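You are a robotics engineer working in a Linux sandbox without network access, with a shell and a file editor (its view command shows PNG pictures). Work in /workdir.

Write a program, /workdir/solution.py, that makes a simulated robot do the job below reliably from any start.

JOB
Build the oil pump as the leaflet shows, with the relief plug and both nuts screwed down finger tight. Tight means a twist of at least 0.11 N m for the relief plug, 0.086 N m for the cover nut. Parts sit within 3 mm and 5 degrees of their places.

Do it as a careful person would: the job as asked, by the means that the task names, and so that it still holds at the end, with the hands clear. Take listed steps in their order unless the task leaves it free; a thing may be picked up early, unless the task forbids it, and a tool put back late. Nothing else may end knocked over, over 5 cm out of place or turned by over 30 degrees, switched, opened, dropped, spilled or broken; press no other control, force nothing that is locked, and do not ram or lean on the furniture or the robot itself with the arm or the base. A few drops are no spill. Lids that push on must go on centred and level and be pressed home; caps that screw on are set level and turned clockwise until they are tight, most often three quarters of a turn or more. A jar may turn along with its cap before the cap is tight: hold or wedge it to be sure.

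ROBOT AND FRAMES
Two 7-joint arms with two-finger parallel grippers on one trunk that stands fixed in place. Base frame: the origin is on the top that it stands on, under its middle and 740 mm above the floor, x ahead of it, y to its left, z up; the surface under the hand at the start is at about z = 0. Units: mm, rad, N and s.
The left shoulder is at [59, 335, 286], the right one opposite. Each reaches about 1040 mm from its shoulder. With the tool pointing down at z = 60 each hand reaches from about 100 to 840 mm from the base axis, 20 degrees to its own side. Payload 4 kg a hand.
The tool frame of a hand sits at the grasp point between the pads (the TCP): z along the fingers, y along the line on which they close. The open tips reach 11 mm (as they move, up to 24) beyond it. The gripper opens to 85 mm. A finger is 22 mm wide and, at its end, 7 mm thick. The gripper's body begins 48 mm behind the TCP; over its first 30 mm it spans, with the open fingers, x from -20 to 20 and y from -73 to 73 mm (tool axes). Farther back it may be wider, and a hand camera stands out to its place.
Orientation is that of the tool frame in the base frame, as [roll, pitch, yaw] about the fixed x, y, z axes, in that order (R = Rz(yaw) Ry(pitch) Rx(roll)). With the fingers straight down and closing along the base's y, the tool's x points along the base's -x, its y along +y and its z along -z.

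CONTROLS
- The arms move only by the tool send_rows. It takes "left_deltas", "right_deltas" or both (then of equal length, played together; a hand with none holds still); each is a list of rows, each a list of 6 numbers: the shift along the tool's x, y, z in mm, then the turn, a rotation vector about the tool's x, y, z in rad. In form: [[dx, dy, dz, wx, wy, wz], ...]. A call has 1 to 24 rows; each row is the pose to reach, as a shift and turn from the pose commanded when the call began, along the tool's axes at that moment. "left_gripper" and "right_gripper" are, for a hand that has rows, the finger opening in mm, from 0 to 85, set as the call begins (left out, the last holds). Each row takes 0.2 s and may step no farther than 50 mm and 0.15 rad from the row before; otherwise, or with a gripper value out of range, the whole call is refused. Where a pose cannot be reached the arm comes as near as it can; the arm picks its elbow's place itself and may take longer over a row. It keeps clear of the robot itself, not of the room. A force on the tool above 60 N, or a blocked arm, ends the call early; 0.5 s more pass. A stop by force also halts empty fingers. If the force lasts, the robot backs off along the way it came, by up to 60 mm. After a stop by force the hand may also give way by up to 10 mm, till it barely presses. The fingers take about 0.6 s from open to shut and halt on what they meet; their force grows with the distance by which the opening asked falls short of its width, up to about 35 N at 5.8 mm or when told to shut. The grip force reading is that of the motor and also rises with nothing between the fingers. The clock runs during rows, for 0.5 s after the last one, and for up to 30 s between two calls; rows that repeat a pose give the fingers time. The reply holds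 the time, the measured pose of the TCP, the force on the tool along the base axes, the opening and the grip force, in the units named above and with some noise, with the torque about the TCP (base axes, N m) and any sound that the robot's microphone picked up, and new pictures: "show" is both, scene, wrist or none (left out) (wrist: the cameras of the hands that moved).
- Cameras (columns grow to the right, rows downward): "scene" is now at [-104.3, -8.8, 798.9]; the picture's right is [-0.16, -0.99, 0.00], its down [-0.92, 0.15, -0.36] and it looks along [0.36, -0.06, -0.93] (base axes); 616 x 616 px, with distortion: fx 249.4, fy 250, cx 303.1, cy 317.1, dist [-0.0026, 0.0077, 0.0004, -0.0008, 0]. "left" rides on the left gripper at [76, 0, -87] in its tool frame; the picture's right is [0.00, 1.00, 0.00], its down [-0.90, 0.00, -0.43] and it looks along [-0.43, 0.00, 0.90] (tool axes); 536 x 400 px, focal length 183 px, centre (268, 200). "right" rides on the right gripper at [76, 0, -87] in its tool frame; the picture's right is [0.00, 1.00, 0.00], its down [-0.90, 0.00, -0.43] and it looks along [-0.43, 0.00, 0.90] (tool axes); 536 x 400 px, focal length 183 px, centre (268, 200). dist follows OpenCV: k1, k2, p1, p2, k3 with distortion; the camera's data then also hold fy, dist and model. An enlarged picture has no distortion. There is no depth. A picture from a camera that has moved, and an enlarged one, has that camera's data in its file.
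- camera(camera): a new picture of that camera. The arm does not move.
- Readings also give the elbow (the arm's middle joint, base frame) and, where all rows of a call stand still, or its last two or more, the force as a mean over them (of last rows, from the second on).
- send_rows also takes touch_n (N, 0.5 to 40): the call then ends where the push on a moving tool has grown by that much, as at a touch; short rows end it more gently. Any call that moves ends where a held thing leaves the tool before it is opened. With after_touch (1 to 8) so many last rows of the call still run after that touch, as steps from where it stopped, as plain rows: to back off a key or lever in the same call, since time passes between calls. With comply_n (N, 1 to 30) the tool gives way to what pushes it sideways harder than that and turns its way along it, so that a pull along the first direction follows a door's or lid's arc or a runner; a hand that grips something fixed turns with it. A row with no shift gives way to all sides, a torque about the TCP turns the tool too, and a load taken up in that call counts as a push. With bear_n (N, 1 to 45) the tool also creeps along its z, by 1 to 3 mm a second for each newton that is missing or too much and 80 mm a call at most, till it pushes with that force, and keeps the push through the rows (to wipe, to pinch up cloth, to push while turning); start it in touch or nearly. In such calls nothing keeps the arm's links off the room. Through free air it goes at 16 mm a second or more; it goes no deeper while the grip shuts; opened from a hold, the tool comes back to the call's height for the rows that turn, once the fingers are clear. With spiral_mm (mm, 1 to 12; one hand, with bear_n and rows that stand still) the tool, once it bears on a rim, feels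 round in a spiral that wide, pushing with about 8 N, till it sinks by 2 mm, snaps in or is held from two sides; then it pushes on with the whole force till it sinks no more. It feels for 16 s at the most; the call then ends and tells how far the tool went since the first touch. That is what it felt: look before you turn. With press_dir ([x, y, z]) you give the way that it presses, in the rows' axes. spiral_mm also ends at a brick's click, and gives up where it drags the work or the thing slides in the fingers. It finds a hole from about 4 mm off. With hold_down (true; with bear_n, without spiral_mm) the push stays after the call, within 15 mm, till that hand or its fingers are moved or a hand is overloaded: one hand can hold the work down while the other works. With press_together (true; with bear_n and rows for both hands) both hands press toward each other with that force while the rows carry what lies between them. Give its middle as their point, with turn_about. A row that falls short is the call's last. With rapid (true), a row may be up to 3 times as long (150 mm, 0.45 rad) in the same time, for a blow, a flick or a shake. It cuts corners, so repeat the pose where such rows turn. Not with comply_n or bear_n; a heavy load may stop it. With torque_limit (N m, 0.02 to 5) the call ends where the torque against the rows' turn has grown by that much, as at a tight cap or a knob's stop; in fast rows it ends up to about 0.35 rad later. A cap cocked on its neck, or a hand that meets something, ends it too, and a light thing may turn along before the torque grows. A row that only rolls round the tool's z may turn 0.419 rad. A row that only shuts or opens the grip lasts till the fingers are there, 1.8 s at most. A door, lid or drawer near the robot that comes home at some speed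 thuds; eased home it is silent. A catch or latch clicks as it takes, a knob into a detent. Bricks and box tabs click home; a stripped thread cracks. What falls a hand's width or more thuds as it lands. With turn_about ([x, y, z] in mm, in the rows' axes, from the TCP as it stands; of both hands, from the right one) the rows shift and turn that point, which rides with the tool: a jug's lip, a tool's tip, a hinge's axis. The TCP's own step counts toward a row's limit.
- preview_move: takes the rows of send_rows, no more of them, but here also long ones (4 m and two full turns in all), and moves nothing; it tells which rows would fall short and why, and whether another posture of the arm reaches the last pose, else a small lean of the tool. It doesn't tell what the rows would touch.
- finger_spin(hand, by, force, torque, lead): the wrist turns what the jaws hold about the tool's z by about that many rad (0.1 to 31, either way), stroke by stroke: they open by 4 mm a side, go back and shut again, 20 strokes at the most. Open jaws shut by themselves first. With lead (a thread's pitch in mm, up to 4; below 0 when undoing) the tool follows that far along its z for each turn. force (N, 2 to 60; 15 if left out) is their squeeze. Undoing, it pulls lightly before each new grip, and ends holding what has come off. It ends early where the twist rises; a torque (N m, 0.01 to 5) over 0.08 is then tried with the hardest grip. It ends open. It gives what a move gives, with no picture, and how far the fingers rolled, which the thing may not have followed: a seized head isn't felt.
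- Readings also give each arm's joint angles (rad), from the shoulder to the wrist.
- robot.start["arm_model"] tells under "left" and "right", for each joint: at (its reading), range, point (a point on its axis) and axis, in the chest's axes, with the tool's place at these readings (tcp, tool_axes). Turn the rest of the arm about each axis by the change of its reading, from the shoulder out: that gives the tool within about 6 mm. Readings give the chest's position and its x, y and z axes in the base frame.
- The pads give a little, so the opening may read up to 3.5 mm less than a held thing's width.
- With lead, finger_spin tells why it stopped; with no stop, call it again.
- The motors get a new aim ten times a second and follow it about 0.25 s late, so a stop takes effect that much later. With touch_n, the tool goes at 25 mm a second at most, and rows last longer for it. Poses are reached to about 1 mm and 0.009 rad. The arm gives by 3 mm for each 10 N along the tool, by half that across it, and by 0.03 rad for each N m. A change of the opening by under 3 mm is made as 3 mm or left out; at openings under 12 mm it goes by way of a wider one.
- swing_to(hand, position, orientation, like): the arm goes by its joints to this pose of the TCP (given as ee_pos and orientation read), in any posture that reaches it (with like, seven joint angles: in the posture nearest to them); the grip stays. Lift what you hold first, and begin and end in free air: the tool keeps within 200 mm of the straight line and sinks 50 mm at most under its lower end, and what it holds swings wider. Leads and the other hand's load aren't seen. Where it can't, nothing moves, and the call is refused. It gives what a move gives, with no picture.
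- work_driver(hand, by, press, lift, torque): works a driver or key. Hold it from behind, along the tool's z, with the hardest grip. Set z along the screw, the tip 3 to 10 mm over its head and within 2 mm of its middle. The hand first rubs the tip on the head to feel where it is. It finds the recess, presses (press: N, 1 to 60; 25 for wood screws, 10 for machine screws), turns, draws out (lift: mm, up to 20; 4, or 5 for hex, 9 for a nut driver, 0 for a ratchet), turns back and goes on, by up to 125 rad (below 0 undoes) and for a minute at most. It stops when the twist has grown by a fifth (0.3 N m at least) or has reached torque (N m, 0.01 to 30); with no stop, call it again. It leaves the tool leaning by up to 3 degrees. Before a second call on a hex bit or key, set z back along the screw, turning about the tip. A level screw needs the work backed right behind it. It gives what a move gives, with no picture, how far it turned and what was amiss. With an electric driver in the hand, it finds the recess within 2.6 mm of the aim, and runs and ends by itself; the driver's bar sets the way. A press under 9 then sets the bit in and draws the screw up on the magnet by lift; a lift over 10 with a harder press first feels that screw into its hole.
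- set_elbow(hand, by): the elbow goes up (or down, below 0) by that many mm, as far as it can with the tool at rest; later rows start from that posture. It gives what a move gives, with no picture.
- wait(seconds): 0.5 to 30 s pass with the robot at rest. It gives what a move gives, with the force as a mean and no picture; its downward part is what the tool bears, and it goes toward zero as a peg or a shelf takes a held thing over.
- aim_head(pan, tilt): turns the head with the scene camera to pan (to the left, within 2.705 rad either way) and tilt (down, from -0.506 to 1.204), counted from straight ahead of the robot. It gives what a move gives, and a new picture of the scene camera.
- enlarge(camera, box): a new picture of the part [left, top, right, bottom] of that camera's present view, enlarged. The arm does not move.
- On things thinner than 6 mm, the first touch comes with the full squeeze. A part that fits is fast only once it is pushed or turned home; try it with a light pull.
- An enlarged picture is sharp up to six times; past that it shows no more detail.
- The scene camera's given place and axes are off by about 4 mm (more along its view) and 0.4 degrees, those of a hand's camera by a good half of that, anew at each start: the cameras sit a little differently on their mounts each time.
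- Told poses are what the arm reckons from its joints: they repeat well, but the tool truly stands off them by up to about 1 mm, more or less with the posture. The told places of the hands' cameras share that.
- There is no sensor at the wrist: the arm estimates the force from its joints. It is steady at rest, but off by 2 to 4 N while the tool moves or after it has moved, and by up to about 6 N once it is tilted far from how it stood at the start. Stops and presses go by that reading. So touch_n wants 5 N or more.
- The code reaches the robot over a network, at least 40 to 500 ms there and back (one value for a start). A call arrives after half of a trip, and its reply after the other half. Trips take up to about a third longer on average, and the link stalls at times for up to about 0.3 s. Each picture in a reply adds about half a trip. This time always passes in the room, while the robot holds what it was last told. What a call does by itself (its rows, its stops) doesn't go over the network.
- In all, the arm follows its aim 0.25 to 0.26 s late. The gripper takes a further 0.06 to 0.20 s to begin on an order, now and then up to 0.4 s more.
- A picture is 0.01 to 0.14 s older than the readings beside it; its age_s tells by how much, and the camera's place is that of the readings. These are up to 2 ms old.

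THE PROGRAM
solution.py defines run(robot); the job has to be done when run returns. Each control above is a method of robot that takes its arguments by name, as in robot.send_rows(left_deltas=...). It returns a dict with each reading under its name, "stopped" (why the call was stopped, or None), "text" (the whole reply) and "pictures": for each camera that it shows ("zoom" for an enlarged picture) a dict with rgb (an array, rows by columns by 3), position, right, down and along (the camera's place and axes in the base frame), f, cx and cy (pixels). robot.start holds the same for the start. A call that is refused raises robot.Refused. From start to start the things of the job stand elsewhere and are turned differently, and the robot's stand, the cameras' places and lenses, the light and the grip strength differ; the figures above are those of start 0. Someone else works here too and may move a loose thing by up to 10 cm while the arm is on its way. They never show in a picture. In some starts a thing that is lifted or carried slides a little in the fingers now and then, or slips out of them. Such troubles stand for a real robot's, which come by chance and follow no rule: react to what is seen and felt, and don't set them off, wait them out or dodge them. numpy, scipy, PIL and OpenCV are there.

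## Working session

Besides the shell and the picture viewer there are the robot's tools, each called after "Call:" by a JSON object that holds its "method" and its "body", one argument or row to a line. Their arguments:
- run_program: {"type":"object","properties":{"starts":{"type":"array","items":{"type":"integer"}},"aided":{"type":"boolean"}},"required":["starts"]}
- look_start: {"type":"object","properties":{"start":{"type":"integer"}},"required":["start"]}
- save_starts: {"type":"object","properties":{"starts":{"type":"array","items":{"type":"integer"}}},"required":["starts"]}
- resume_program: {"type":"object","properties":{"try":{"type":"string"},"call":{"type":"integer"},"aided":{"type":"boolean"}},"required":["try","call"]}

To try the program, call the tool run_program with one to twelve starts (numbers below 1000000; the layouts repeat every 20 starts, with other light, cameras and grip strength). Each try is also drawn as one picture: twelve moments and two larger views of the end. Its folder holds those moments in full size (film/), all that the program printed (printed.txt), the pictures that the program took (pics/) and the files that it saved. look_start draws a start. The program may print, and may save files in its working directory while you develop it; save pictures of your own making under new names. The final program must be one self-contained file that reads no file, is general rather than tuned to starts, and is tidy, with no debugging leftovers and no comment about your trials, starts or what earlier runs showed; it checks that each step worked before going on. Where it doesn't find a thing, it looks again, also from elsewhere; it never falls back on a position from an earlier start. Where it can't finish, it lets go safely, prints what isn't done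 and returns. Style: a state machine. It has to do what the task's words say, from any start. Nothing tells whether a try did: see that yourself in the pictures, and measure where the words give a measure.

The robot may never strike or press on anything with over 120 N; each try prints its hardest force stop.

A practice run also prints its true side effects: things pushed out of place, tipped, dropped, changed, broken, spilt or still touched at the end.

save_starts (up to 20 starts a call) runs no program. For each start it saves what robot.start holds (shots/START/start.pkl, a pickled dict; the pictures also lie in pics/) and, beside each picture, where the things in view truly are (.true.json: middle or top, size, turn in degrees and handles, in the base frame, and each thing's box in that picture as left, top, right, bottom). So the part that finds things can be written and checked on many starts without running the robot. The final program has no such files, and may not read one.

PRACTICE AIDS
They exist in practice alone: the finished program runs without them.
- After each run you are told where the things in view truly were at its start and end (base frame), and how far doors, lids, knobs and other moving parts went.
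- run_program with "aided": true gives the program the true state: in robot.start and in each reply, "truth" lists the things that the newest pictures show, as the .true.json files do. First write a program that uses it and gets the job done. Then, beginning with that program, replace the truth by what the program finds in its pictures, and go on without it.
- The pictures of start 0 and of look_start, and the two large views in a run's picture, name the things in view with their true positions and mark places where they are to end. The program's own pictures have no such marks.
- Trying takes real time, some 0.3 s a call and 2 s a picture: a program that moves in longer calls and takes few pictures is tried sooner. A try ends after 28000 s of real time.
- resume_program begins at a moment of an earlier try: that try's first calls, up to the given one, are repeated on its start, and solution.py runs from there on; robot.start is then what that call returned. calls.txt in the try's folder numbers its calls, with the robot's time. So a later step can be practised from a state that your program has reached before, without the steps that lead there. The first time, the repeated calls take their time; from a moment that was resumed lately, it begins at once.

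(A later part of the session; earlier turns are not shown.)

```bash
cd /workdir && wc -l src/*.py && cat src/00_head.py src/10_geom.py src/20_shapes.py src/25_things.py
```

```text
   16 src/00_head.py
   92 src/10_geom.py
  203 src/20_shapes.py
   66 src/25_things.py
  151 src/30_view.py
  124 src/35_fit.py
   66 src/40_find.py
  100 src/42_parts.py
   48 src/45_gripper.py
   81 src/48_bench.py
  276 src/50_hand.py
  294 src/60_plan.py
   40 src/65_close.py
  427 src/70_job.py
 1984 total
"""Builds the oil pump: drive gear, idler gear, plunger, spring, plug, cover, two nuts.

Things are found by colour and then measured by fitting their known shapes to the edges in
several pictures. Units are mm, rad and N; a pose is a 4 x 4 matrix.
"""
import itertools
import re
from dataclasses import dataclass, field
from enum import Enum, auto
from functools import cached_property, lru_cache
from typing import Iterator

import cv2
import numpy as np
from scipy.spatial.transform import Rotation

# ----------------------------------------------------------------------------- geometry

UP = np.array([0.0, 0.0, 1.0])
TURN = 2 * np.pi


def unit(v):
    v = np.asarray(v, float)
    return v / (np.linalg.norm(v, axis=-1, keepdims=True) + 1e-12)


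def cross(a, b):
    return np.array([a[1] * b[2] - a[2] * b[1], a[2] * b[0] - a[0] * b[2], a[0] * b[1] - a[1] * b[0]])


def rot(vector):
    return cv2.Rodrigues(np.asarray(vector, float))[0]


def rotvec(matrix):
    return Rotation.from_matrix(matrix).as_rotvec()


def pose(position=(0, 0, 0), rotation=None):
    out = np.eye(4)
    out[:3, 3] = position
    if rotation is not None:
        out[:3, :3] = rotation
    return out


def inverse(T):
    return pose(-T[:3, :3].T @ T[:3, 3], T[:3, :3].T)


def apply(T, points):
    return np.asarray(points, float) @ T[:3, :3].T + T[:3, 3]


def nudge(T, six):
    """T shifted by six[:3] and turned by six[3:] about its origin, in the outer axes."""
    return pose(T[:3, 3] + six[:3], rot(six[3:]) @ T[:3, :3])


def about(point, vector):
    """The motion that turns about a point."""
    R = rot(vector)
    return pose(point - R @ point, R)


def shifted(T, offset):
    return pose(T[:3, 3] + offset, T[:3, :3])


def heading(v):
    return float(np.arctan2(v[1], v[0]))


def level(angle):
    return np.array([np.cos(angle), np.sin(angle), 0.0])


def wrap(angle, period=TURN):
    return (angle + period / 2) % period - period / 2


def angle_between(a, b):
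    return float(np.arctan2(np.linalg.norm(cross(a, b)), np.dot(a, b)))


def swing(a, b):
    """The shortest turn that takes direction a to direction b, as a rotation vector."""
    return unit(cross(a, b)) * angle_between(a, b)


def cheapest_first(options, judge, enough=25):
    """Yields results by their whole cost. Options are (cost, option); judge gives (further cost, result) or None."""
    good = []
    for cost, option in sorted(options, key=lambda entry: entry[0]):
        while good and (good[0][0] <= cost or len(good) >= enough):
            yield good.pop(0)
        verdict = judge(option)
        if verdict:
            good = sorted(good + [(cost + verdict[0], verdict[1])], key=lambda entry: entry[0])
    yield from good


def spread(a, b):
    """Distance in the plane of the bench."""
    return float(np.linalg.norm(np.asarray(a)[:2] - np.asarray(b)[:2]))


# ----------------------------------------------------------------------------- shapes

def regular(corners):
    """A regular polygon with its flats at distance 1 and a corner on the x axis."""
    a = np.arange(corners) * TURN / corners
    return np.c_[np.cos(a), np.sin(a)] / np.cos(np.pi / corners)


def rectangle(half_x, half_y):
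    return np.array([[half_x, half_y], [-half_x, half_y], [-half_x, -half_y], [half_x, -half_y]], float)


def rounded(centres, radius):
    points = np.concatenate([np.asarray(c) + radius * regular(48) for c in centres])
    return cv2.convexHull(points.astype(np.float32))[:, 0].astype(float)


def toothed(flank, teeth):
    tooth = np.array([(x, -y) for x, y in flank] + list(flank[::-1]))
    return np.concatenate([tooth @ rot(UP * TURN * k / teeth)[:2, :2].T for k in range(teeth)])


class Prism:
    """An outline (None: the unit circle) drawn up along z through a profile of (z, scale)."""

    def __init__(self, outline, profile, at=(0, 0), hole=False, drawn=True):
        self.round = outline is None
        self.outline = regular(72) * np.cos(np.pi / 72) if self.round else np.asarray(outline, float)
        self.z, self.scale = np.array(profile, float).T
        self.at, self.hole, self.drawn = np.array(at, float), hole, drawn
        dense = np.concatenate([np.linspace(a, b, 200, endpoint=False) for a, b in self.sides()])
        angles = np.arctan2(dense[:, 1], dense[:, 0])
        self.reach = np.interp(np.linspace(-np.pi, np.pi, 5761), angles, np.hypot(*dense.T), period=TURN)
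        hull = cv2.convexHull((self.outline * self.scale.max()).astype(np.float32))[:, 0]
        self.normals = unit(np.roll(hull, -1, 0) - hull) @ [[0, -1], [1, 0]]
        self.offsets = np.sum(self.normals * hull, axis=1)

    def sides(self):
        return zip(self.outline, np.roll(self.outline, -1, 0))

    def contains(self, points):
        out = np.zeros(len(points), bool)
        near = np.flatnonzero((points[:, 2] > self.z[0]) & (points[:, 2] < self.z[-1]))
        x, y = (points[near, :2] - self.at).T
        limit = np.interp(points[near, 2], self.z, self.scale)
        if not self.round:
            limit = limit * self.reach[np.rint((np.arctan2(y, x) + np.pi) * 5760 / TURN).astype(int)]
        out[near] = x * x + y * y < limit * limit
        return out

    def distance(self, points):
        """A lower bound of each point's distance from its hull, below 0 inside."""
        xy = points[:, :2] - self.at
        side = np.hypot(*xy.T) - self.scale.max() if self.round else (xy @ self.normals.T - self.offsets).max(1)
        return np.maximum(side, np.maximum(self.z[0] - points[:, 2], points[:, 2] - self.z[-1]))

    def ring(self, level_index):
        xy = self.at + self.outline * self.scale[level_index]
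        return np.c_[xy, np.full(len(xy), self.z[level_index])]

    def creases(self, gap):
        """Points and directions along its rings and upright corners."""
        points, along = [], []
        for k in range(len(self.z)):
            ring = self.ring(k)
            step = np.roll(ring, -1, 0) - ring
            ends = np.r_[0, np.cumsum(np.linalg.norm(step, axis=1))]
            count = max(12, int(ends[-1] / gap))
            s = (np.arange(count) + 0.5) * ends[-1] / count
            i = np.searchsorted(ends, s) - 1
            points.append(ring[i] + unit(step[i]) * (s - ends[i])[:, None])
            along.append(unit(step[i]))
        step = unit(np.roll(self.outline, -1, 0) - self.outline)
        sharp = np.sum(step * np.roll(step, 1, 0), axis=1) < 0.6
        for k in range(len(self.z) - 1):
            for a, b in zip(self.ring(k)[sharp], self.ring(k + 1)[sharp]):
                points.append(line_points(a, b, gap))
                along.append(np.tile(unit(b - a), (len(points[-1]), 1)))
        return np.concatenate(points), np.concatenate(along)

    def limbs(self, eye, gap):
        """Points and directions along the two lines where a round side turns away from the eye."""
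        to_eye = eye[:2] - self.at
        points, along = [np.zeros((0, 3))], [np.zeros((0, 3))]
        for k in range(len(self.z) - 1):
            if self.scale[k] >= np.hypot(*to_eye):
                continue
            for side in (-1, 1):
                out = level(heading(to_eye) + side * np.arccos(self.scale[k] / np.hypot(*to_eye)))[:2]
                a, b = (np.r_[self.at + out * self.scale[j], self.z[j]] for j in (k, k + 1))
                points.append(line_points(a, b, gap))
                along.append(np.tile(unit(b - a), (len(points[-1]), 1)))
        return np.concatenate(points), np.concatenate(along)


def line_points(a, b, gap):
    count = int(np.linalg.norm(b - a) / gap)
    return a + (b - a) * ((np.arange(count) + 0.5) / max(count, 1))[:, None]


class Shape:
    """A rigid thing made of prisms; a later prism adds to or cuts from the earlier ones."""

    period = TURN  # it looks the same after this turn about its z axis (0: after any turn)

    def __init__(self, prisms, gap=1.0):
        self.prisms, self.gap = prisms, gap
        points, along = map(np.concatenate, zip(*[p.creases(gap) for p in prisms if p.drawn]))
        a = unit(np.cross(along, [0.31, 0.17, 0.93]))
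        b = np.cross(along, a)
        angles = np.arange(24) * TURN / 24
        filled = np.mean([self.contains(points + 0.25 * gap * (a * np.cos(t) + b * np.sin(t))) for t in angles], axis=0)
        keep = (filled > 0.03) & (filled < 0.97) & (abs(filled - 0.5) > 0.06)
        self.points, self.along = points[keep], along[keep]
        self.corners = np.concatenate([p.ring(k) for p in prisms if not p.hole for k in range(len(p.z))])
        self.low, self.high = self.corners.min(0), self.corners.max(0)
        self.middle = (self.low + self.high) / 2
        self.radius = float(np.linalg.norm(self.corners - self.middle, axis=1).max())

    def contains(self, points):
        out = np.zeros(len(points), bool)
        for prism in self.prisms:
            out[prism.contains(points)] = not prism.hole
        return out

    def distance(self, points, far):
        """A lower bound of each point's distance from it; beyond far, only its box counts."""
        out = np.maximum(self.low - points, points - self.high).max(1)
        near = out < far
        if near.any():
            out[near] = np.min([p.distance(points[near]) for p in self.prisms if not p.hole], axis=0)
        return out

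    def hides(self, points, eye):
        """Which points it hides from the eye; all in its own frame."""
        way = unit(eye - points) + 1e-9
        bounds = np.sort([(self.low - points) / way, (self.high - points) / way], axis=0)
        enter, leave = np.maximum(bounds[0].max(1), 0.5), bounds[1].min(1)
        crossing = np.flatnonzero(enter < leave)
        depths = enter[crossing, None] + (leave - enter)[crossing, None] * np.linspace(0.01, 0.99, 24) ** 1.7
        rays = points[crossing, None] + way[crossing, None] * depths[..., None]
        out = np.zeros(len(points), bool)
        out[crossing] = self.contains(rays.reshape(-1, 3)).reshape(depths.shape).any(1)
        return out

    def edges(self, eye):
        """The points and directions of the edges that show from the eye; all in its own frame."""
        limbs = [p.limbs(eye, self.gap) for p in self.prisms if p.round and p.drawn and not p.hole]
        points = np.concatenate([self.points] + [p for p, _ in limbs])
        along = np.concatenate([self.along] + [t for _, t in limbs])
        keep = ~self.hides(points + 0.05 * unit(eye - points), eye)
        return points[keep], along[keep]


@dataclass(eq=False)
class Body:
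    """A shape at a place."""
    shape: Shape
    pose: np.ndarray

    @property
    def middle(self):
        return apply(self.pose, self.shape.middle)

    @property
    def axis(self):
        return self.pose[:3, 2]

    @property
    def lowest(self):
        return float(apply(self.pose, self.shape.corners)[:, 2].min())

    def at(self, T):
        return Body(self.shape, T)

    def moved(self, motion):
        """The body after a motion. A round one is not turned about its own axis."""
        T = motion @ self.pose
        if not self.shape.period:
            T[:3, :3] = rot(swing(self.axis, T[:3, 2])) @ self.pose[:3, :3]
        return self.at(T)

    def distance(self, points, far=40.0):
        return self.shape.distance(apply(inverse(self.pose), points), far)

    def hides(self, points, eye):
        back = inverse(self.pose)
        return self.shape.hides(apply(back, points), apply(back, eye))

    def edges(self, eye, others=()):
        points, along = self.shape.edges(apply(inverse(self.pose), eye))
        points, along = apply(self.pose, points), along @ self.pose[:3, :3].T
        for other in others:
            shown = ~other.hides(points, eye)
            points, along = points[shown], along[shown]
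        return points, along

    def pieces(self):
        """The corners of each of its solid prisms."""
        return [apply(self.pose, np.concatenate([p.ring(k) for k in range(len(p.z))]))
                for p in self.shape.prisms if not p.hole]


def cylinder(radius, z0, z1, at=(0, 0), **options):
    return Prism(None, [(z0, radius), (z1, radius)], at, **options)


def slab(half_x, half_y, height, at=(0, 0)):
    return Prism(rectangle(half_x, half_y), [(0, 1), (height - 1, 1), (height, 0.988)], at)


HEXAGON = regular(6)
TEETH = toothed([(12.75, 2.25), (14.2, 2.5), (15.7, 2.6), (17.2, 2.23), (18.6, 1.59), (19.95, 0.6)], 10)
PITCH = TURN / 10
FLANGE = rounded([(s * x, s * y) for s in (1, -1) for x, y in ((55.6, 27.6), (55.6, 1.4), (25, -27.6))], 12.5)

# The pump's frame lies on the bench: x from the drive gear to the idler, y toward the relief tower.
DRIVE_AT, IDLER_AT, TOWER_AT, STUDS_AT = (-17, 0), (17, 0), (0, 66), ((52, 24), (-52, -24))
HOLDER_TOP, PLATE_TOP, BODY_TOP, TOWER_TOP, STUD_TOP = 10.0, 12.0, 57.0, 79.0, 73.0
PLATE = slab(85.1, 72, PLATE_TOP, (0, 19))
PUMP = Shape([PLATE,
              Prism(FLANGE, [(PLATE_TOP, 1), (BODY_TOP, 1)]),
              cylinder(20.3, 32, BODY_TOP, DRIVE_AT, hole=True),
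              cylinder(20.3, 32, BODY_TOP, IDLER_AT, hole=True),
              cylinder(6.15, 18, 32, DRIVE_AT, hole=True),
              Prism(None, [(31, 5.95), (54.7, 5.95), (55.5, 5.15)], IDLER_AT),
              *[cylinder(4, 40, STUD_TOP, at) for at in STUDS_AT],
              cylinder(14, PLATE_TOP, TOWER_TOP, TOWER_AT),
              cylinder(8.3, 68, TOWER_TOP, TOWER_AT, hole=True),
              cylinder(7.3, 18, 68, TOWER_AT, hole=True, drawn=False),
              Prism(rectangle(11, 8), [(PLATE_TOP, 1), (44, 1)], (0, 46), drawn=False),
              Prism(rectangle(12, 5), [(20, 1), (46, 1)], (0, -44), drawn=False),
              *[cylinder(7, PLATE_TOP, 19, (x, y), drawn=False) for x in (-76, 76) for y in (-44, 82)]], gap=2.0)
RELIEF_HOLDER = Shape([slab(85, 60, 10),
                       *[piece for x, outer, top in ((-55, 12, 15), (0, 11.5, 22), (55, 13, 22))
                         for piece in (cylinder(outer, 9, top, (x, 30)),
                                       cylinder(outer - 4.5, 10, top, (x, 30), hole=True))],
                       *[cylinder(r, 9, top, (x, -30)) for x in (-30, 30) for r, top in ((7, 13), (3.5, 19))]], gap=2.0)
GEAR_HOLDER = Shape([slab(85, 55, 10), cylinder(12.5, 9, 15, (-41, 0)), cylinder(5.3, 9, 24, (-41, 0)),
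                     cylinder(11, 9, 26, (45, 0)), cylinder(6.5, 10, 26, (45, 0), hole=True)], gap=2.0)
# The leaflet is a board that leans back over its foot; its frame has z along the ridge and y up.
LEAFLET = Shape([Prism([(64.5, -88), (64.5, 177), (-128.5, -88)], [(-210, 1), (210, 1)], (32, 88))], gap=6.0)
LEAFLET_UP = np.array([[0.0, 0.0, 1.0], [1.0, 0.0, 0.0], [0.0, 1.0, 0.0]])


class Kind(Shape):
    """A kind of part. A two-ended one may go in either way up."""

    def __init__(self, name, colour, period, prisms, two_ended=False, gap=1.0):
        super().__init__(prisms, gap)
        self.name, self.colour, self.period, self.two_ended = name, colour, period, two_ended


DRIVE = Kind("drive gear", "grey", PITCH,
             [Prism(None, [(0, 5.3), (0.7, 6), (71.3, 6), (72, 5.3)]), Prism(TEETH, [(14, 1), (39, 1)]),
              Prism(HEXAGON, [(71, 4.5), (85, 4.5), (86, 3.95)], drawn=False)])
IDLER = Kind("idler gear", "grey", PITCH, [Prism(TEETH, [(0, 1), (25, 1)]), cylinder(6.13, 0, 25, hole=True)], True)
PLUNGER = Kind("relief plunger", "brass", 0, [Prism(None, [(0, 6), (1, 7), (19, 7), (20, 6)])], True)
SPRING = Kind("relief spring", "blue", 0, [cylinder(6.23, 0, 32), cylinder(4.42, 0, 32, hole=True)], True)
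PLUG = Kind("relief plug", "brass", TURN / 6, [cylinder(8, 0, 9), Prism(HEXAGON, [(8.7, 11), (19.5, 11), (20.8, 10)])])
COVER = Kind("pump cover", "grey", TURN,
             [Prism(FLANGE, [(0, 1), (8, 1)]), cylinder(13, 7, 28, DRIVE_AT), cylinder(6.3, 0, 28, DRIVE_AT, hole=True),
              *[cylinder(4.4, 0, 8, at, hole=True) for at in STUDS_AT],
              Prism(rectangle(19, 2.3), [(7, 1), (14, 1)], (15, 0), drawn=False)], gap=1.5)
NUT = Kind("cover nut", "brass", TURN / 6,
           [cylinder(8.4, 0, 1.7), Prism(HEXAGON, [(1, 6.55), (12, 6.55)]), cylinder(4.2, 0, 12, hole=True)], gap=0.7)
KINDS = (DRIVE, IDLER, PLUNGER, SPRING, PLUG, COVER, NUT)
```

```bash
cd /workdir && cat src/70_job.py
```

```text
# ----------------------------------------------------------------------------- the job

HEAD_AIMS = ((0.0, 1.1), (0.45, 1.0), (-0.45, 1.0))
MOST_TROUBLES = 10  # for one step
IN_TOWER = (PLUNGER, SPRING)  # these end deep in the bore, where only their tops show
TWISTS = {IDLER: 0.12, COVER: 0.03}  # how far these are turned to and fro to find the teeth or the studs


class State(Enum):
    START = auto()
    SURVEY = auto()
    MAP = auto()
    CALIBRATE = auto()
    FIND = auto()
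    SEARCH = auto()
    CHOOSE = auto()
    GRASP = auto()
    CARRY = auto()
    SET_DOWN = auto()
    SEAT = auto()
    SCREW = auto()
    CHECK = auto()
    RECOVER = auto()
    FINISH = auto()
    END = auto()


class Job:
    """The state machine. Each state is the method of its name, and returns the next state."""

    def __init__(self, robot):
        self.robot = robot
        self.hands = [Hand(robot, side) for side in ("left", "right")]
        self.hand = None  # the hand at work; any other is parked
        self.scene = Camera(robot, "scene")
        self.bench = Bench([hand.shoulder for hand in self.hands])
        self.steps = list(STEPS)  # those that are still to do
        self.head_aims = itertools.cycle(HEAD_AIMS)
        self.overview = []  # the newest views of the scene camera: a wide one, then enlarged ones
        self.spots = []  # where a part may be
        self.searches = []  # places to look over from above; None for a new survey
        self.plan = self.target = None
        self.unreachable = []  # grasps that the arm could not get to, as (hand, pose)
        self.at_seat = False  # whether the part of this step was last known to be at its seat
        self.troubles = 0

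    @property
    def step(self):
        return self.steps[0]

    def run(self, state=State.START):
        while state is not State.END:
            if self.troubles > MOST_TROUBLES:
                state = State.FINISH
            try:
                state = getattr(self, state.name.lower())()
            except (Trouble, self.robot.Refused) as trouble:
                self.note_trouble(trouble)
                state = State.END if state is State.FINISH else State.RECOVER
        undone = ", ".join(step.kind.name for step in self.steps)
        print(f"Not done: {undone}." if undone else "The pump is built.")

    # ------------------------------------------------------------------------- getting to know the bench

    def start(self):
        for hand in self.hands:
            hand.move(at_height(hand.aim, 400))
        for hand in sorted(self.hands, key=lambda hand: -abs(hand.at[1, 3])):
            hand.swing_to(hand.parking)
        return State.SURVEY

    def survey(self):
        """Takes pictures of the whole bench, with the arms out of the way."""
        self.use(None)
        pan, tilt = next(self.head_aims)
        place = camera_pose(self.robot.aim_head(pan=pan, tilt=tilt)["pictures"]["scene"])
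        arms = [piece for hand in self.hands for piece in hand.outline()]
        arms += [piece for body in self.bench.robot for piece in body.pieces()]
        wide = self.scene.enlarge(place, np.array([330.0, 0, 0]), 800, arms)
        self.scene.learn_bench(wide, lattice((150, 500, 0), 10) + [270, 0, 0])
        if not self.bench.pump:
            quality, pump = find_pump(wide)
            if quality < 0.3:
                raise Trouble("the pump is not in view")
            self.bench.pump = pump
        middles = [apply(self.bench.pump.pose, [x, y, 0]) for x in (-320, 20, 360) for y in (-100, 220)]
        self.overview = [wide] + [self.scene.enlarge(place, middle, 225, arms) for middle in middles]
        return State.MAP

    def map(self):
        """Finds what stands round the pump in the pictures of the survey."""
        bench, (wide, *tiles) = self.bench, self.overview
        bench.leaflet = find_leaflet(wide, bench.pump)[1] or bench.leaflet
        bench.holders = find_holders(tiles, bench.pump.middle, [body for body in (bench.pump, bench.leaflet) if body])
        bench.take_in(wide)
        if not all(hand.calibrated for hand in self.hands):
            return State.CALIBRATE
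        self.note_spots(tiles)
        return State.FIND

    def calibrate(self):
        """Measures the pump with each hand's camera, which tells how that camera and the scene camera sit."""
        bench = self.bench
        for hand in [hand for hand in self.hands if not hand.calibrated]:
            middle = ball(apply(bench.pump.pose, [0, 10, 45]))
            views = self.views_of(middle, 90, 4, hand, distance=110, without=bench.pump)
            bare = grown(bench.bare, -4) & (np.linalg.norm(bench.cells - bench.pump.middle, axis=2) < 300)
            hand.camera.learn_bench(hand.look(bench.pump.middle, 400), bench.cells[bare])
            pump = calibrate(bench.pump, views)
            if support(pump, views) < 0.5:
                raise Trouble(f"the {hand.side} camera does not make out the pump")
            if any(other.calibrated for other in self.hands):
                hand.bias = pump.middle - bench.pump.middle
                hand.aim = hand.at = shifted(hand.at, -hand.bias)
            else:
                told = self.overview[0].told
                self.scene.correction = inverse(told) @ pump.pose @ inverse(bench.pump.pose) @ told
                fit(pump, self.overview[1:], (4, 3, 2, 1.5, 1), FIXED, camera_doubt=HEAD_DOUBT)
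                bench.pump = pump
            hand.calibrated = True
        self.search_round(bench.pump.middle)
        return State.MAP

    # ------------------------------------------------------------------------- finding the parts

    def find(self):
        """Looks closely at the likeliest spot, till all parts that are still needed are known."""
        bench, missing = self.bench, self.missing()
        self.spots = [spot for spot in self.spots if set(spot.kinds) & missing and not bench.accounts_for(spot.middle)]
        if not self.spots:
            return State.SEARCH if missing else State.CHOOSE
        spot = max(self.spots, key=self.promise)
        self.spots = [other for other in self.spots if other.kinds != spot.kinds or spread(other.middle, spot.middle) > 14]
        radius = max(kind.radius for kind in spot.kinds) + spot.reach + 8
        part = recognise(spot, self.views_of(ball(spot.middle), radius, 3), bench)
        if part:
            bench.parts = [other for other in bench.parts if spread(other.middle, part.middle) > 8] + [part]
            if bench.risk(part.middle + lattice((120, 120, 0), 20)):
                bench.take_in(self.hand.look(part.middle, 400))
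        return State.FIND

    def search(self):
        """Looks over another piece of the bench for the parts that are missing."""
        if not self.searches:
            return State.CHOOSE if any(part.shape is self.step.kind for part in self.bench.parts) else State.FINISH
        place = self.searches.pop(0)
        if place is None:
            return State.SURVEY
        if isinstance(place, Spot):
            self.spots.append(place)
        else:
            self.note_spots(self.views_of(ball(place), 150, 1, distance=200, slant=0.0))
        return State.FIND

    def missing(self):
        known = [part.shape for part in self.bench.parts]
        needed = [step.kind for step in self.steps]
        return {kind for kind in needed if known.count(kind) < needed.count(kind)}

    def promise(self, spot):
        """The cover comes first, since its pieces look like gears; then likely spots near the hand."""
        return (COVER in spot.kinds) + spot.merit - (spread(spot.middle, self.hand.at[:3, 3]) / 2000 if self.hand else 0)

    def note_spots(self, views):
        self.spots += [spot for view in views for spot in spots_in(view, self.bench, self.missing())]

    def search_round(self, point, first=()):
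        """Sets out the search: some places, then all round the pump, the nearest to a point first."""
        pump = self.bench.pump
        plate = [Spot((SPRING,), apply(pump.pose, [x, 62, 28]), 1.0, 36.0) for x in (-48, 48)]
        places = [place for place in lattice((340, 510, 0), 170) + pump.middle * [1, 1, 0]
                  if place[0] > 60 and spread(place, pump.middle) < 540]
        places.sort(key=lambda place: spread(place, point))
        self.searches = [*first, None, *plate, *places, None]

    # ------------------------------------------------------------------------- moving a part

    def choose(self):
        """Chooses the hand, the grip and the place for the next move of a part."""
        bench, step = self.bench, self.step
        upright = bench.pump.pose @ pose([*step.at, 95], downward(0))
        seaters = [hand for hand in self.hands if not step.lead or hand.strain(upright, any_roll=True) < 1]
        ranked = [(hand, float(hand is not self.hand)) for hand in self.hands]

        def untried(plan):
            return not any(hand is plan.hand and apart(T, plan.grasp) < 45 for hand, T in self.unreachable)

        options = []
        for part in [part for part in bench.parts if part.shape is step.kind]:
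            entries = plans_for(ranked, seaters, bench, part, step)
            options += itertools.islice((entry for entry in entries if untried(entry[1])), 1)
        if not options:
            bench.parts = [part for part in bench.parts if part.shape is not step.kind]
            raise Trouble(f"there is no way to take the {step.kind.name}")
        self.plan = min(options, key=lambda entry: entry[0])[1]
        return State.GRASP

    def grasp(self):
        """Makes sure that the part is still there, and takes it."""
        bench, plan, hand, name = self.bench, self.plan, self.plan.hand, self.step.kind.name
        self.use(hand)
        if not travel(hand, bench, backed(plan.grasp, HOVER), plan.opening, then=[plan.grasp]):
            self.unreachable.append((hand, plan.grasp))
            return State.CHOOSE
        bench.parts.remove(plan.part)
        expected = plan.part.middle
        view = hand.look(expected, plan.part.shape.radius + 12)
        quality, plan.part = best_fit([plan.part], [view], CLOSE, RESTING, bench.near(expected, 80))
        if quality < 0.45 or spread(plan.part.middle, expected) > 2.0:
            raise Trouble(f"the {name} is not where it was")
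        near = backed(plan.grasp, HOVER - 10)
        if hand.follow(hand.path(hand.aim, near) + hand.path(near, plan.grasp, 10), rest=3, touch_n=8):
            raise Trouble(f"the fingers met something on their way to the {name}")
        aside = (inverse(plan.grasp) @ hand.at)[:3, 3] * [1, 0, 1]
        hand.set_fingers(0)
        if not -4.0 < hand.width - plan.grip.width < 2.5:
            hand.set_fingers(plan.opening)
            raise Trouble(f"the fingers did not close on the {name}")
        hand.load = plan.part.at(shifted(inverse(plan.grip.tool), -aside))
        on_thread = self.step.lead and plan.seats and self.step.entered(plan.part, bench.pump)
        return State.SCREW if on_thread else State.CARRY

    def carry(self):
        """Takes the part to just over its seat, or over the place where it is to be put down."""
        hand, self.at_seat = self.hand, False
        for _, self.target in itertools.islice(self.plan.targets, 8):
            over = at_height(self.target, self.step.hover) if self.plan.seats else shifted(self.target, 15 * UP)
            end = at_height(self.target, self.step.let_go) if self.plan.seats else self.target
            to_tool = inverse(hand.load.pose)
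            if travel(hand, self.bench, over @ to_tool, then=[end @ to_tool]):
                return State.SEAT if self.plan.seats else State.SET_DOWN
        self.unreachable.append((hand, self.plan.grasp))
        raise Trouble(f"there is no way to carry the {self.step.kind.name} on")

    def set_down(self):
        """Puts the part down on the bench, to be taken anew."""
        hand, part = self.hand, self.plan.part.at(self.target)
        self.look_at_load(hand.held.middle)
        hand.bring(shifted(self.target, 0.3 * UP), 5)
        if hand.held.lowest > part.lowest + 8:
            raise Trouble(f"something is in the way under the {part.shape.name}")
        self.let_go()
        self.spots.append(Spot((part.shape,), part.middle, 2.0, 16.0))
        self.search_round(part.middle, [part.middle])
        return State.FIND

    # ------------------------------------------------------------------------- fitting a part

    def seat(self):
        """Lowers the part into its seat; a threaded one is given its first turn."""
        hand, step = self.hand, self.step
        for _ in range(3):
            hand.move(at_height(self.line_up(), step.entry + 2.5) @ inverse(hand.load.pose), 8, rest=2)
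            self.at_seat = True
            entered = self.start_thread() if step.lead else self.insert()
            if entered or not hand.holding:
                break
            hand.move(shifted(hand.aim, UP * (step.hover - hand.held.pose[2, 3])), 10, rest=3)
        else:
            raise Trouble(f"the {step.kind.name} does not go in")
        if step.lead and hand.holding:
            return State.SCREW
        self.let_go()
        return State.CHECK

    def line_up(self):
        """Measures the part and the pump in one picture and brings them in line. Returns the part's pose at home."""
        hand, bench, step = self.hand, self.bench, self.step
        for _ in range(3):
            view = self.look_at_load(at_height(self.target, step.rim)[:3, 3])
            pump = fit(bench.pump, [view], (1.5, 1.0, 0.6), NEARLY_FIXED, [hand.held] + bench.seated, self.target)
            home = pump.pose @ inverse(bench.pump.pose) @ self.target
            over = at_height(home, step.hover)
            if apart(hand.held.pose, over) < 5:
                break
            hand.move(over @ inverse(hand.load.pose), 10, rest=3)
        return home

    def look_at_load(self, point):
        """A view of the load and of a point under it. Notes how the load sits in the fingers."""
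        hand, held = self.hand, self.hand.held
        view = hand.look((held.middle + point) / 2, max(held.shape.radius + 20, 55))
        quality, held = find_in_hand(hand, view, self.bench.near(point, 80))
        if not hand.holding:
            raise Trouble(f"the {held.shape.name} has left the fingers")
        if quality > 0.35:
            hand.load = held.at(inverse(hand.at) @ held.pose)
        return view

    def insert(self):
        """Pushes the part down as far as the fingers can follow, feeling for the way if it meets an edge."""
        hand, step = self.hand, self.step

        def push():
            way = hand.held.pose[2, 3] - step.let_go
            if way > 0 and hand.holding:
                hand.press([hand.aim] * min(int(way / 3) + 6, 24))
            return hand.held.pose[2, 3] < step.inside or not hand.holding

        if push():
            return True
        if step.kind in TWISTS:
            axis = apply(hand.held.pose, [*HANDLES[step.kind][0].at, 0])
            hand.press([about(axis, UP * TWISTS[step.kind] * np.sin(t)) @ hand.aim for t in np.linspace(0, TURN, 21)])
            if push():
                return True
        hand.press([hand.aim] * 3, spiral_mm=3)
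        return push()

    def start_thread(self):
        """Sets the part on its thread, turns it half round and tries it with a light pull."""
        hand = self.hand
        hand.press([hand.aim] * 5)
        hand.press([hand.aim @ pose(rotation=rot(UP * turn)) for turn in np.linspace(0.25, 3.5, 14)])
        set_on = hand.aim
        hand.move(shifted(set_on, 4 * UP), 2, rest=1)
        caught = hand.at[2, 3] - set_on[2, 3] < 1.8
        if caught:
            hand.send([shifted(hand.aim, -4 * UP)])
            hand.aim = hand.at
        return caught

    def screw(self):
        """Turns the part till it is tight. If it binds too high up, it is undone and set on anew."""
        hand, step = self.hand, self.step
        while hand.held.pose[2, 3] > step.home - 4:
            height = hand.at[2, 3]
            if hand.spin(24.0, step.lead, step.torque):
                break
            if hand.at[2, 3] > height - 0.5:
                raise Trouble(f"the {step.kind.name} does not go down")
        else:
            self.let_go()
            raise Trouble(f"the {step.kind.name} does not get tight")
        self.let_go()
        return State.CHECK

    def check(self):
        """Looks whether the part is home."""
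        bench, step, self.at_seat = self.bench, self.step, False
        part = Body(step.kind, at_height(self.target, step.home))
        upper = apply(part.pose, step.kind.points[step.kind.points[:, 2] > step.kind.middle[2]][::5])
        others, radius = bench.things(), step.kind.radius + 12
        bench.seated.append(part.at(at_height(self.target, step.entry)))
        try:
            if step.kind in IN_TOWER:
                views = self.views_of(upper, radius, 1, self.hand, without=bench.seated[-1], slant=0.0)
                views += self.views_of(ball(bench.seated[-1].pose[:3, 3]), radius, 1, self.hand, without=bench.seated[-1])
            else:
                views = self.views_of(upper, radius, 2, self.hand, without=bench.seated[-1])
        finally:
            bench.seated.pop()
        quality, part = find_in_seat(step, part.pose, views, others)
        if quality < 0.3:
            raise Trouble(f"the {step.kind.name} is not in its seat")
        if part.pose[2, 3] > step.home + (12 if step.kind in IN_TOWER else 2.5):
            self.note_trouble(f"the {step.kind.name} is not home")
            bench.parts.append(part)
            self.at_seat = True
            return State.CHOOSE
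        bench.seated.append(part)
        self.steps.pop(0)
        self.troubles, self.unreachable = 0, []
        return State.FIND if self.steps else State.FINISH

    # ------------------------------------------------------------------------- when things go wrong, and the end

    def recover(self):
        """Puts a part that is still held back where it was; else draws back and looks for it."""
        hand = self.hand
        if not all(hand.calibrated for hand in self.hands):
            return State.SURVEY
        if hand and hand.holding:
            self.plan.seats, self.plan.targets = False, iter([(0.0, self.plan.part.pose)])
            return State.CARRY
        if hand:
            hand.load = None
            hand.move(backed(hand.aim, HOVER), 15)
            self.search_round(hand.at[:3, 3], [hand.at[:3, 3] * [1, 1, 0]])
        return State.CHECK if self.at_seat else State.FIND

    def finish(self):
        """Sets down what is still held, and parks the hands."""
        if self.hand and self.hand.holding:
            held = self.hand.held
            self.hand.bring(shifted(held.pose, -UP * held.lowest), 10)
            self.let_go()
        self.use(None)
        return State.END

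    # ------------------------------------------------------------------------- shared by the states

    def note_trouble(self, trouble):
        print(f"Trouble: {trouble}")
        self.troubles += 1

    def use(self, hand):
        """Parks the hand at work, unless it is the one that is wanted."""
        last, self.hand = self.hand, hand
        if last and last is not hand and not travel(last, self.bench, last.parking):
            last.move(at_height(last.aim, 400))
            last.swing_to(last.parking)

    def let_go(self):
        hand = self.hand
        hand.set_fingers(self.plan.grip.width + RELEASE)
        hand.load = None
        hand.move(backed(hand.aim, HOVER), 15)

    def views_of(self, points, radius, count, hand=None, **options):
        """Views of some points from different sides, by a given hand or else by the one that is best placed."""
        def ease(hand):
            return next(viewpoints(hand, self.bench, points, **options), (np.inf,))[0] + (hand is not self.hand)

        self.use(hand or min(self.hands, key=ease))
        views = []
        for _ in range(count):
            choices = itertools.islice(viewpoints(self.hand, self.bench, points, views, **options), 0, 40, 5)
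            if any(travel(self.hand, self.bench, T, 85.0) for _, T in choices):
                views.append(self.hand.look(points.mean(0), radius))
        if not views:
            raise Trouble("no hand gets a view of the place")
        return views


def run(robot):
    Job(robot).run()
```

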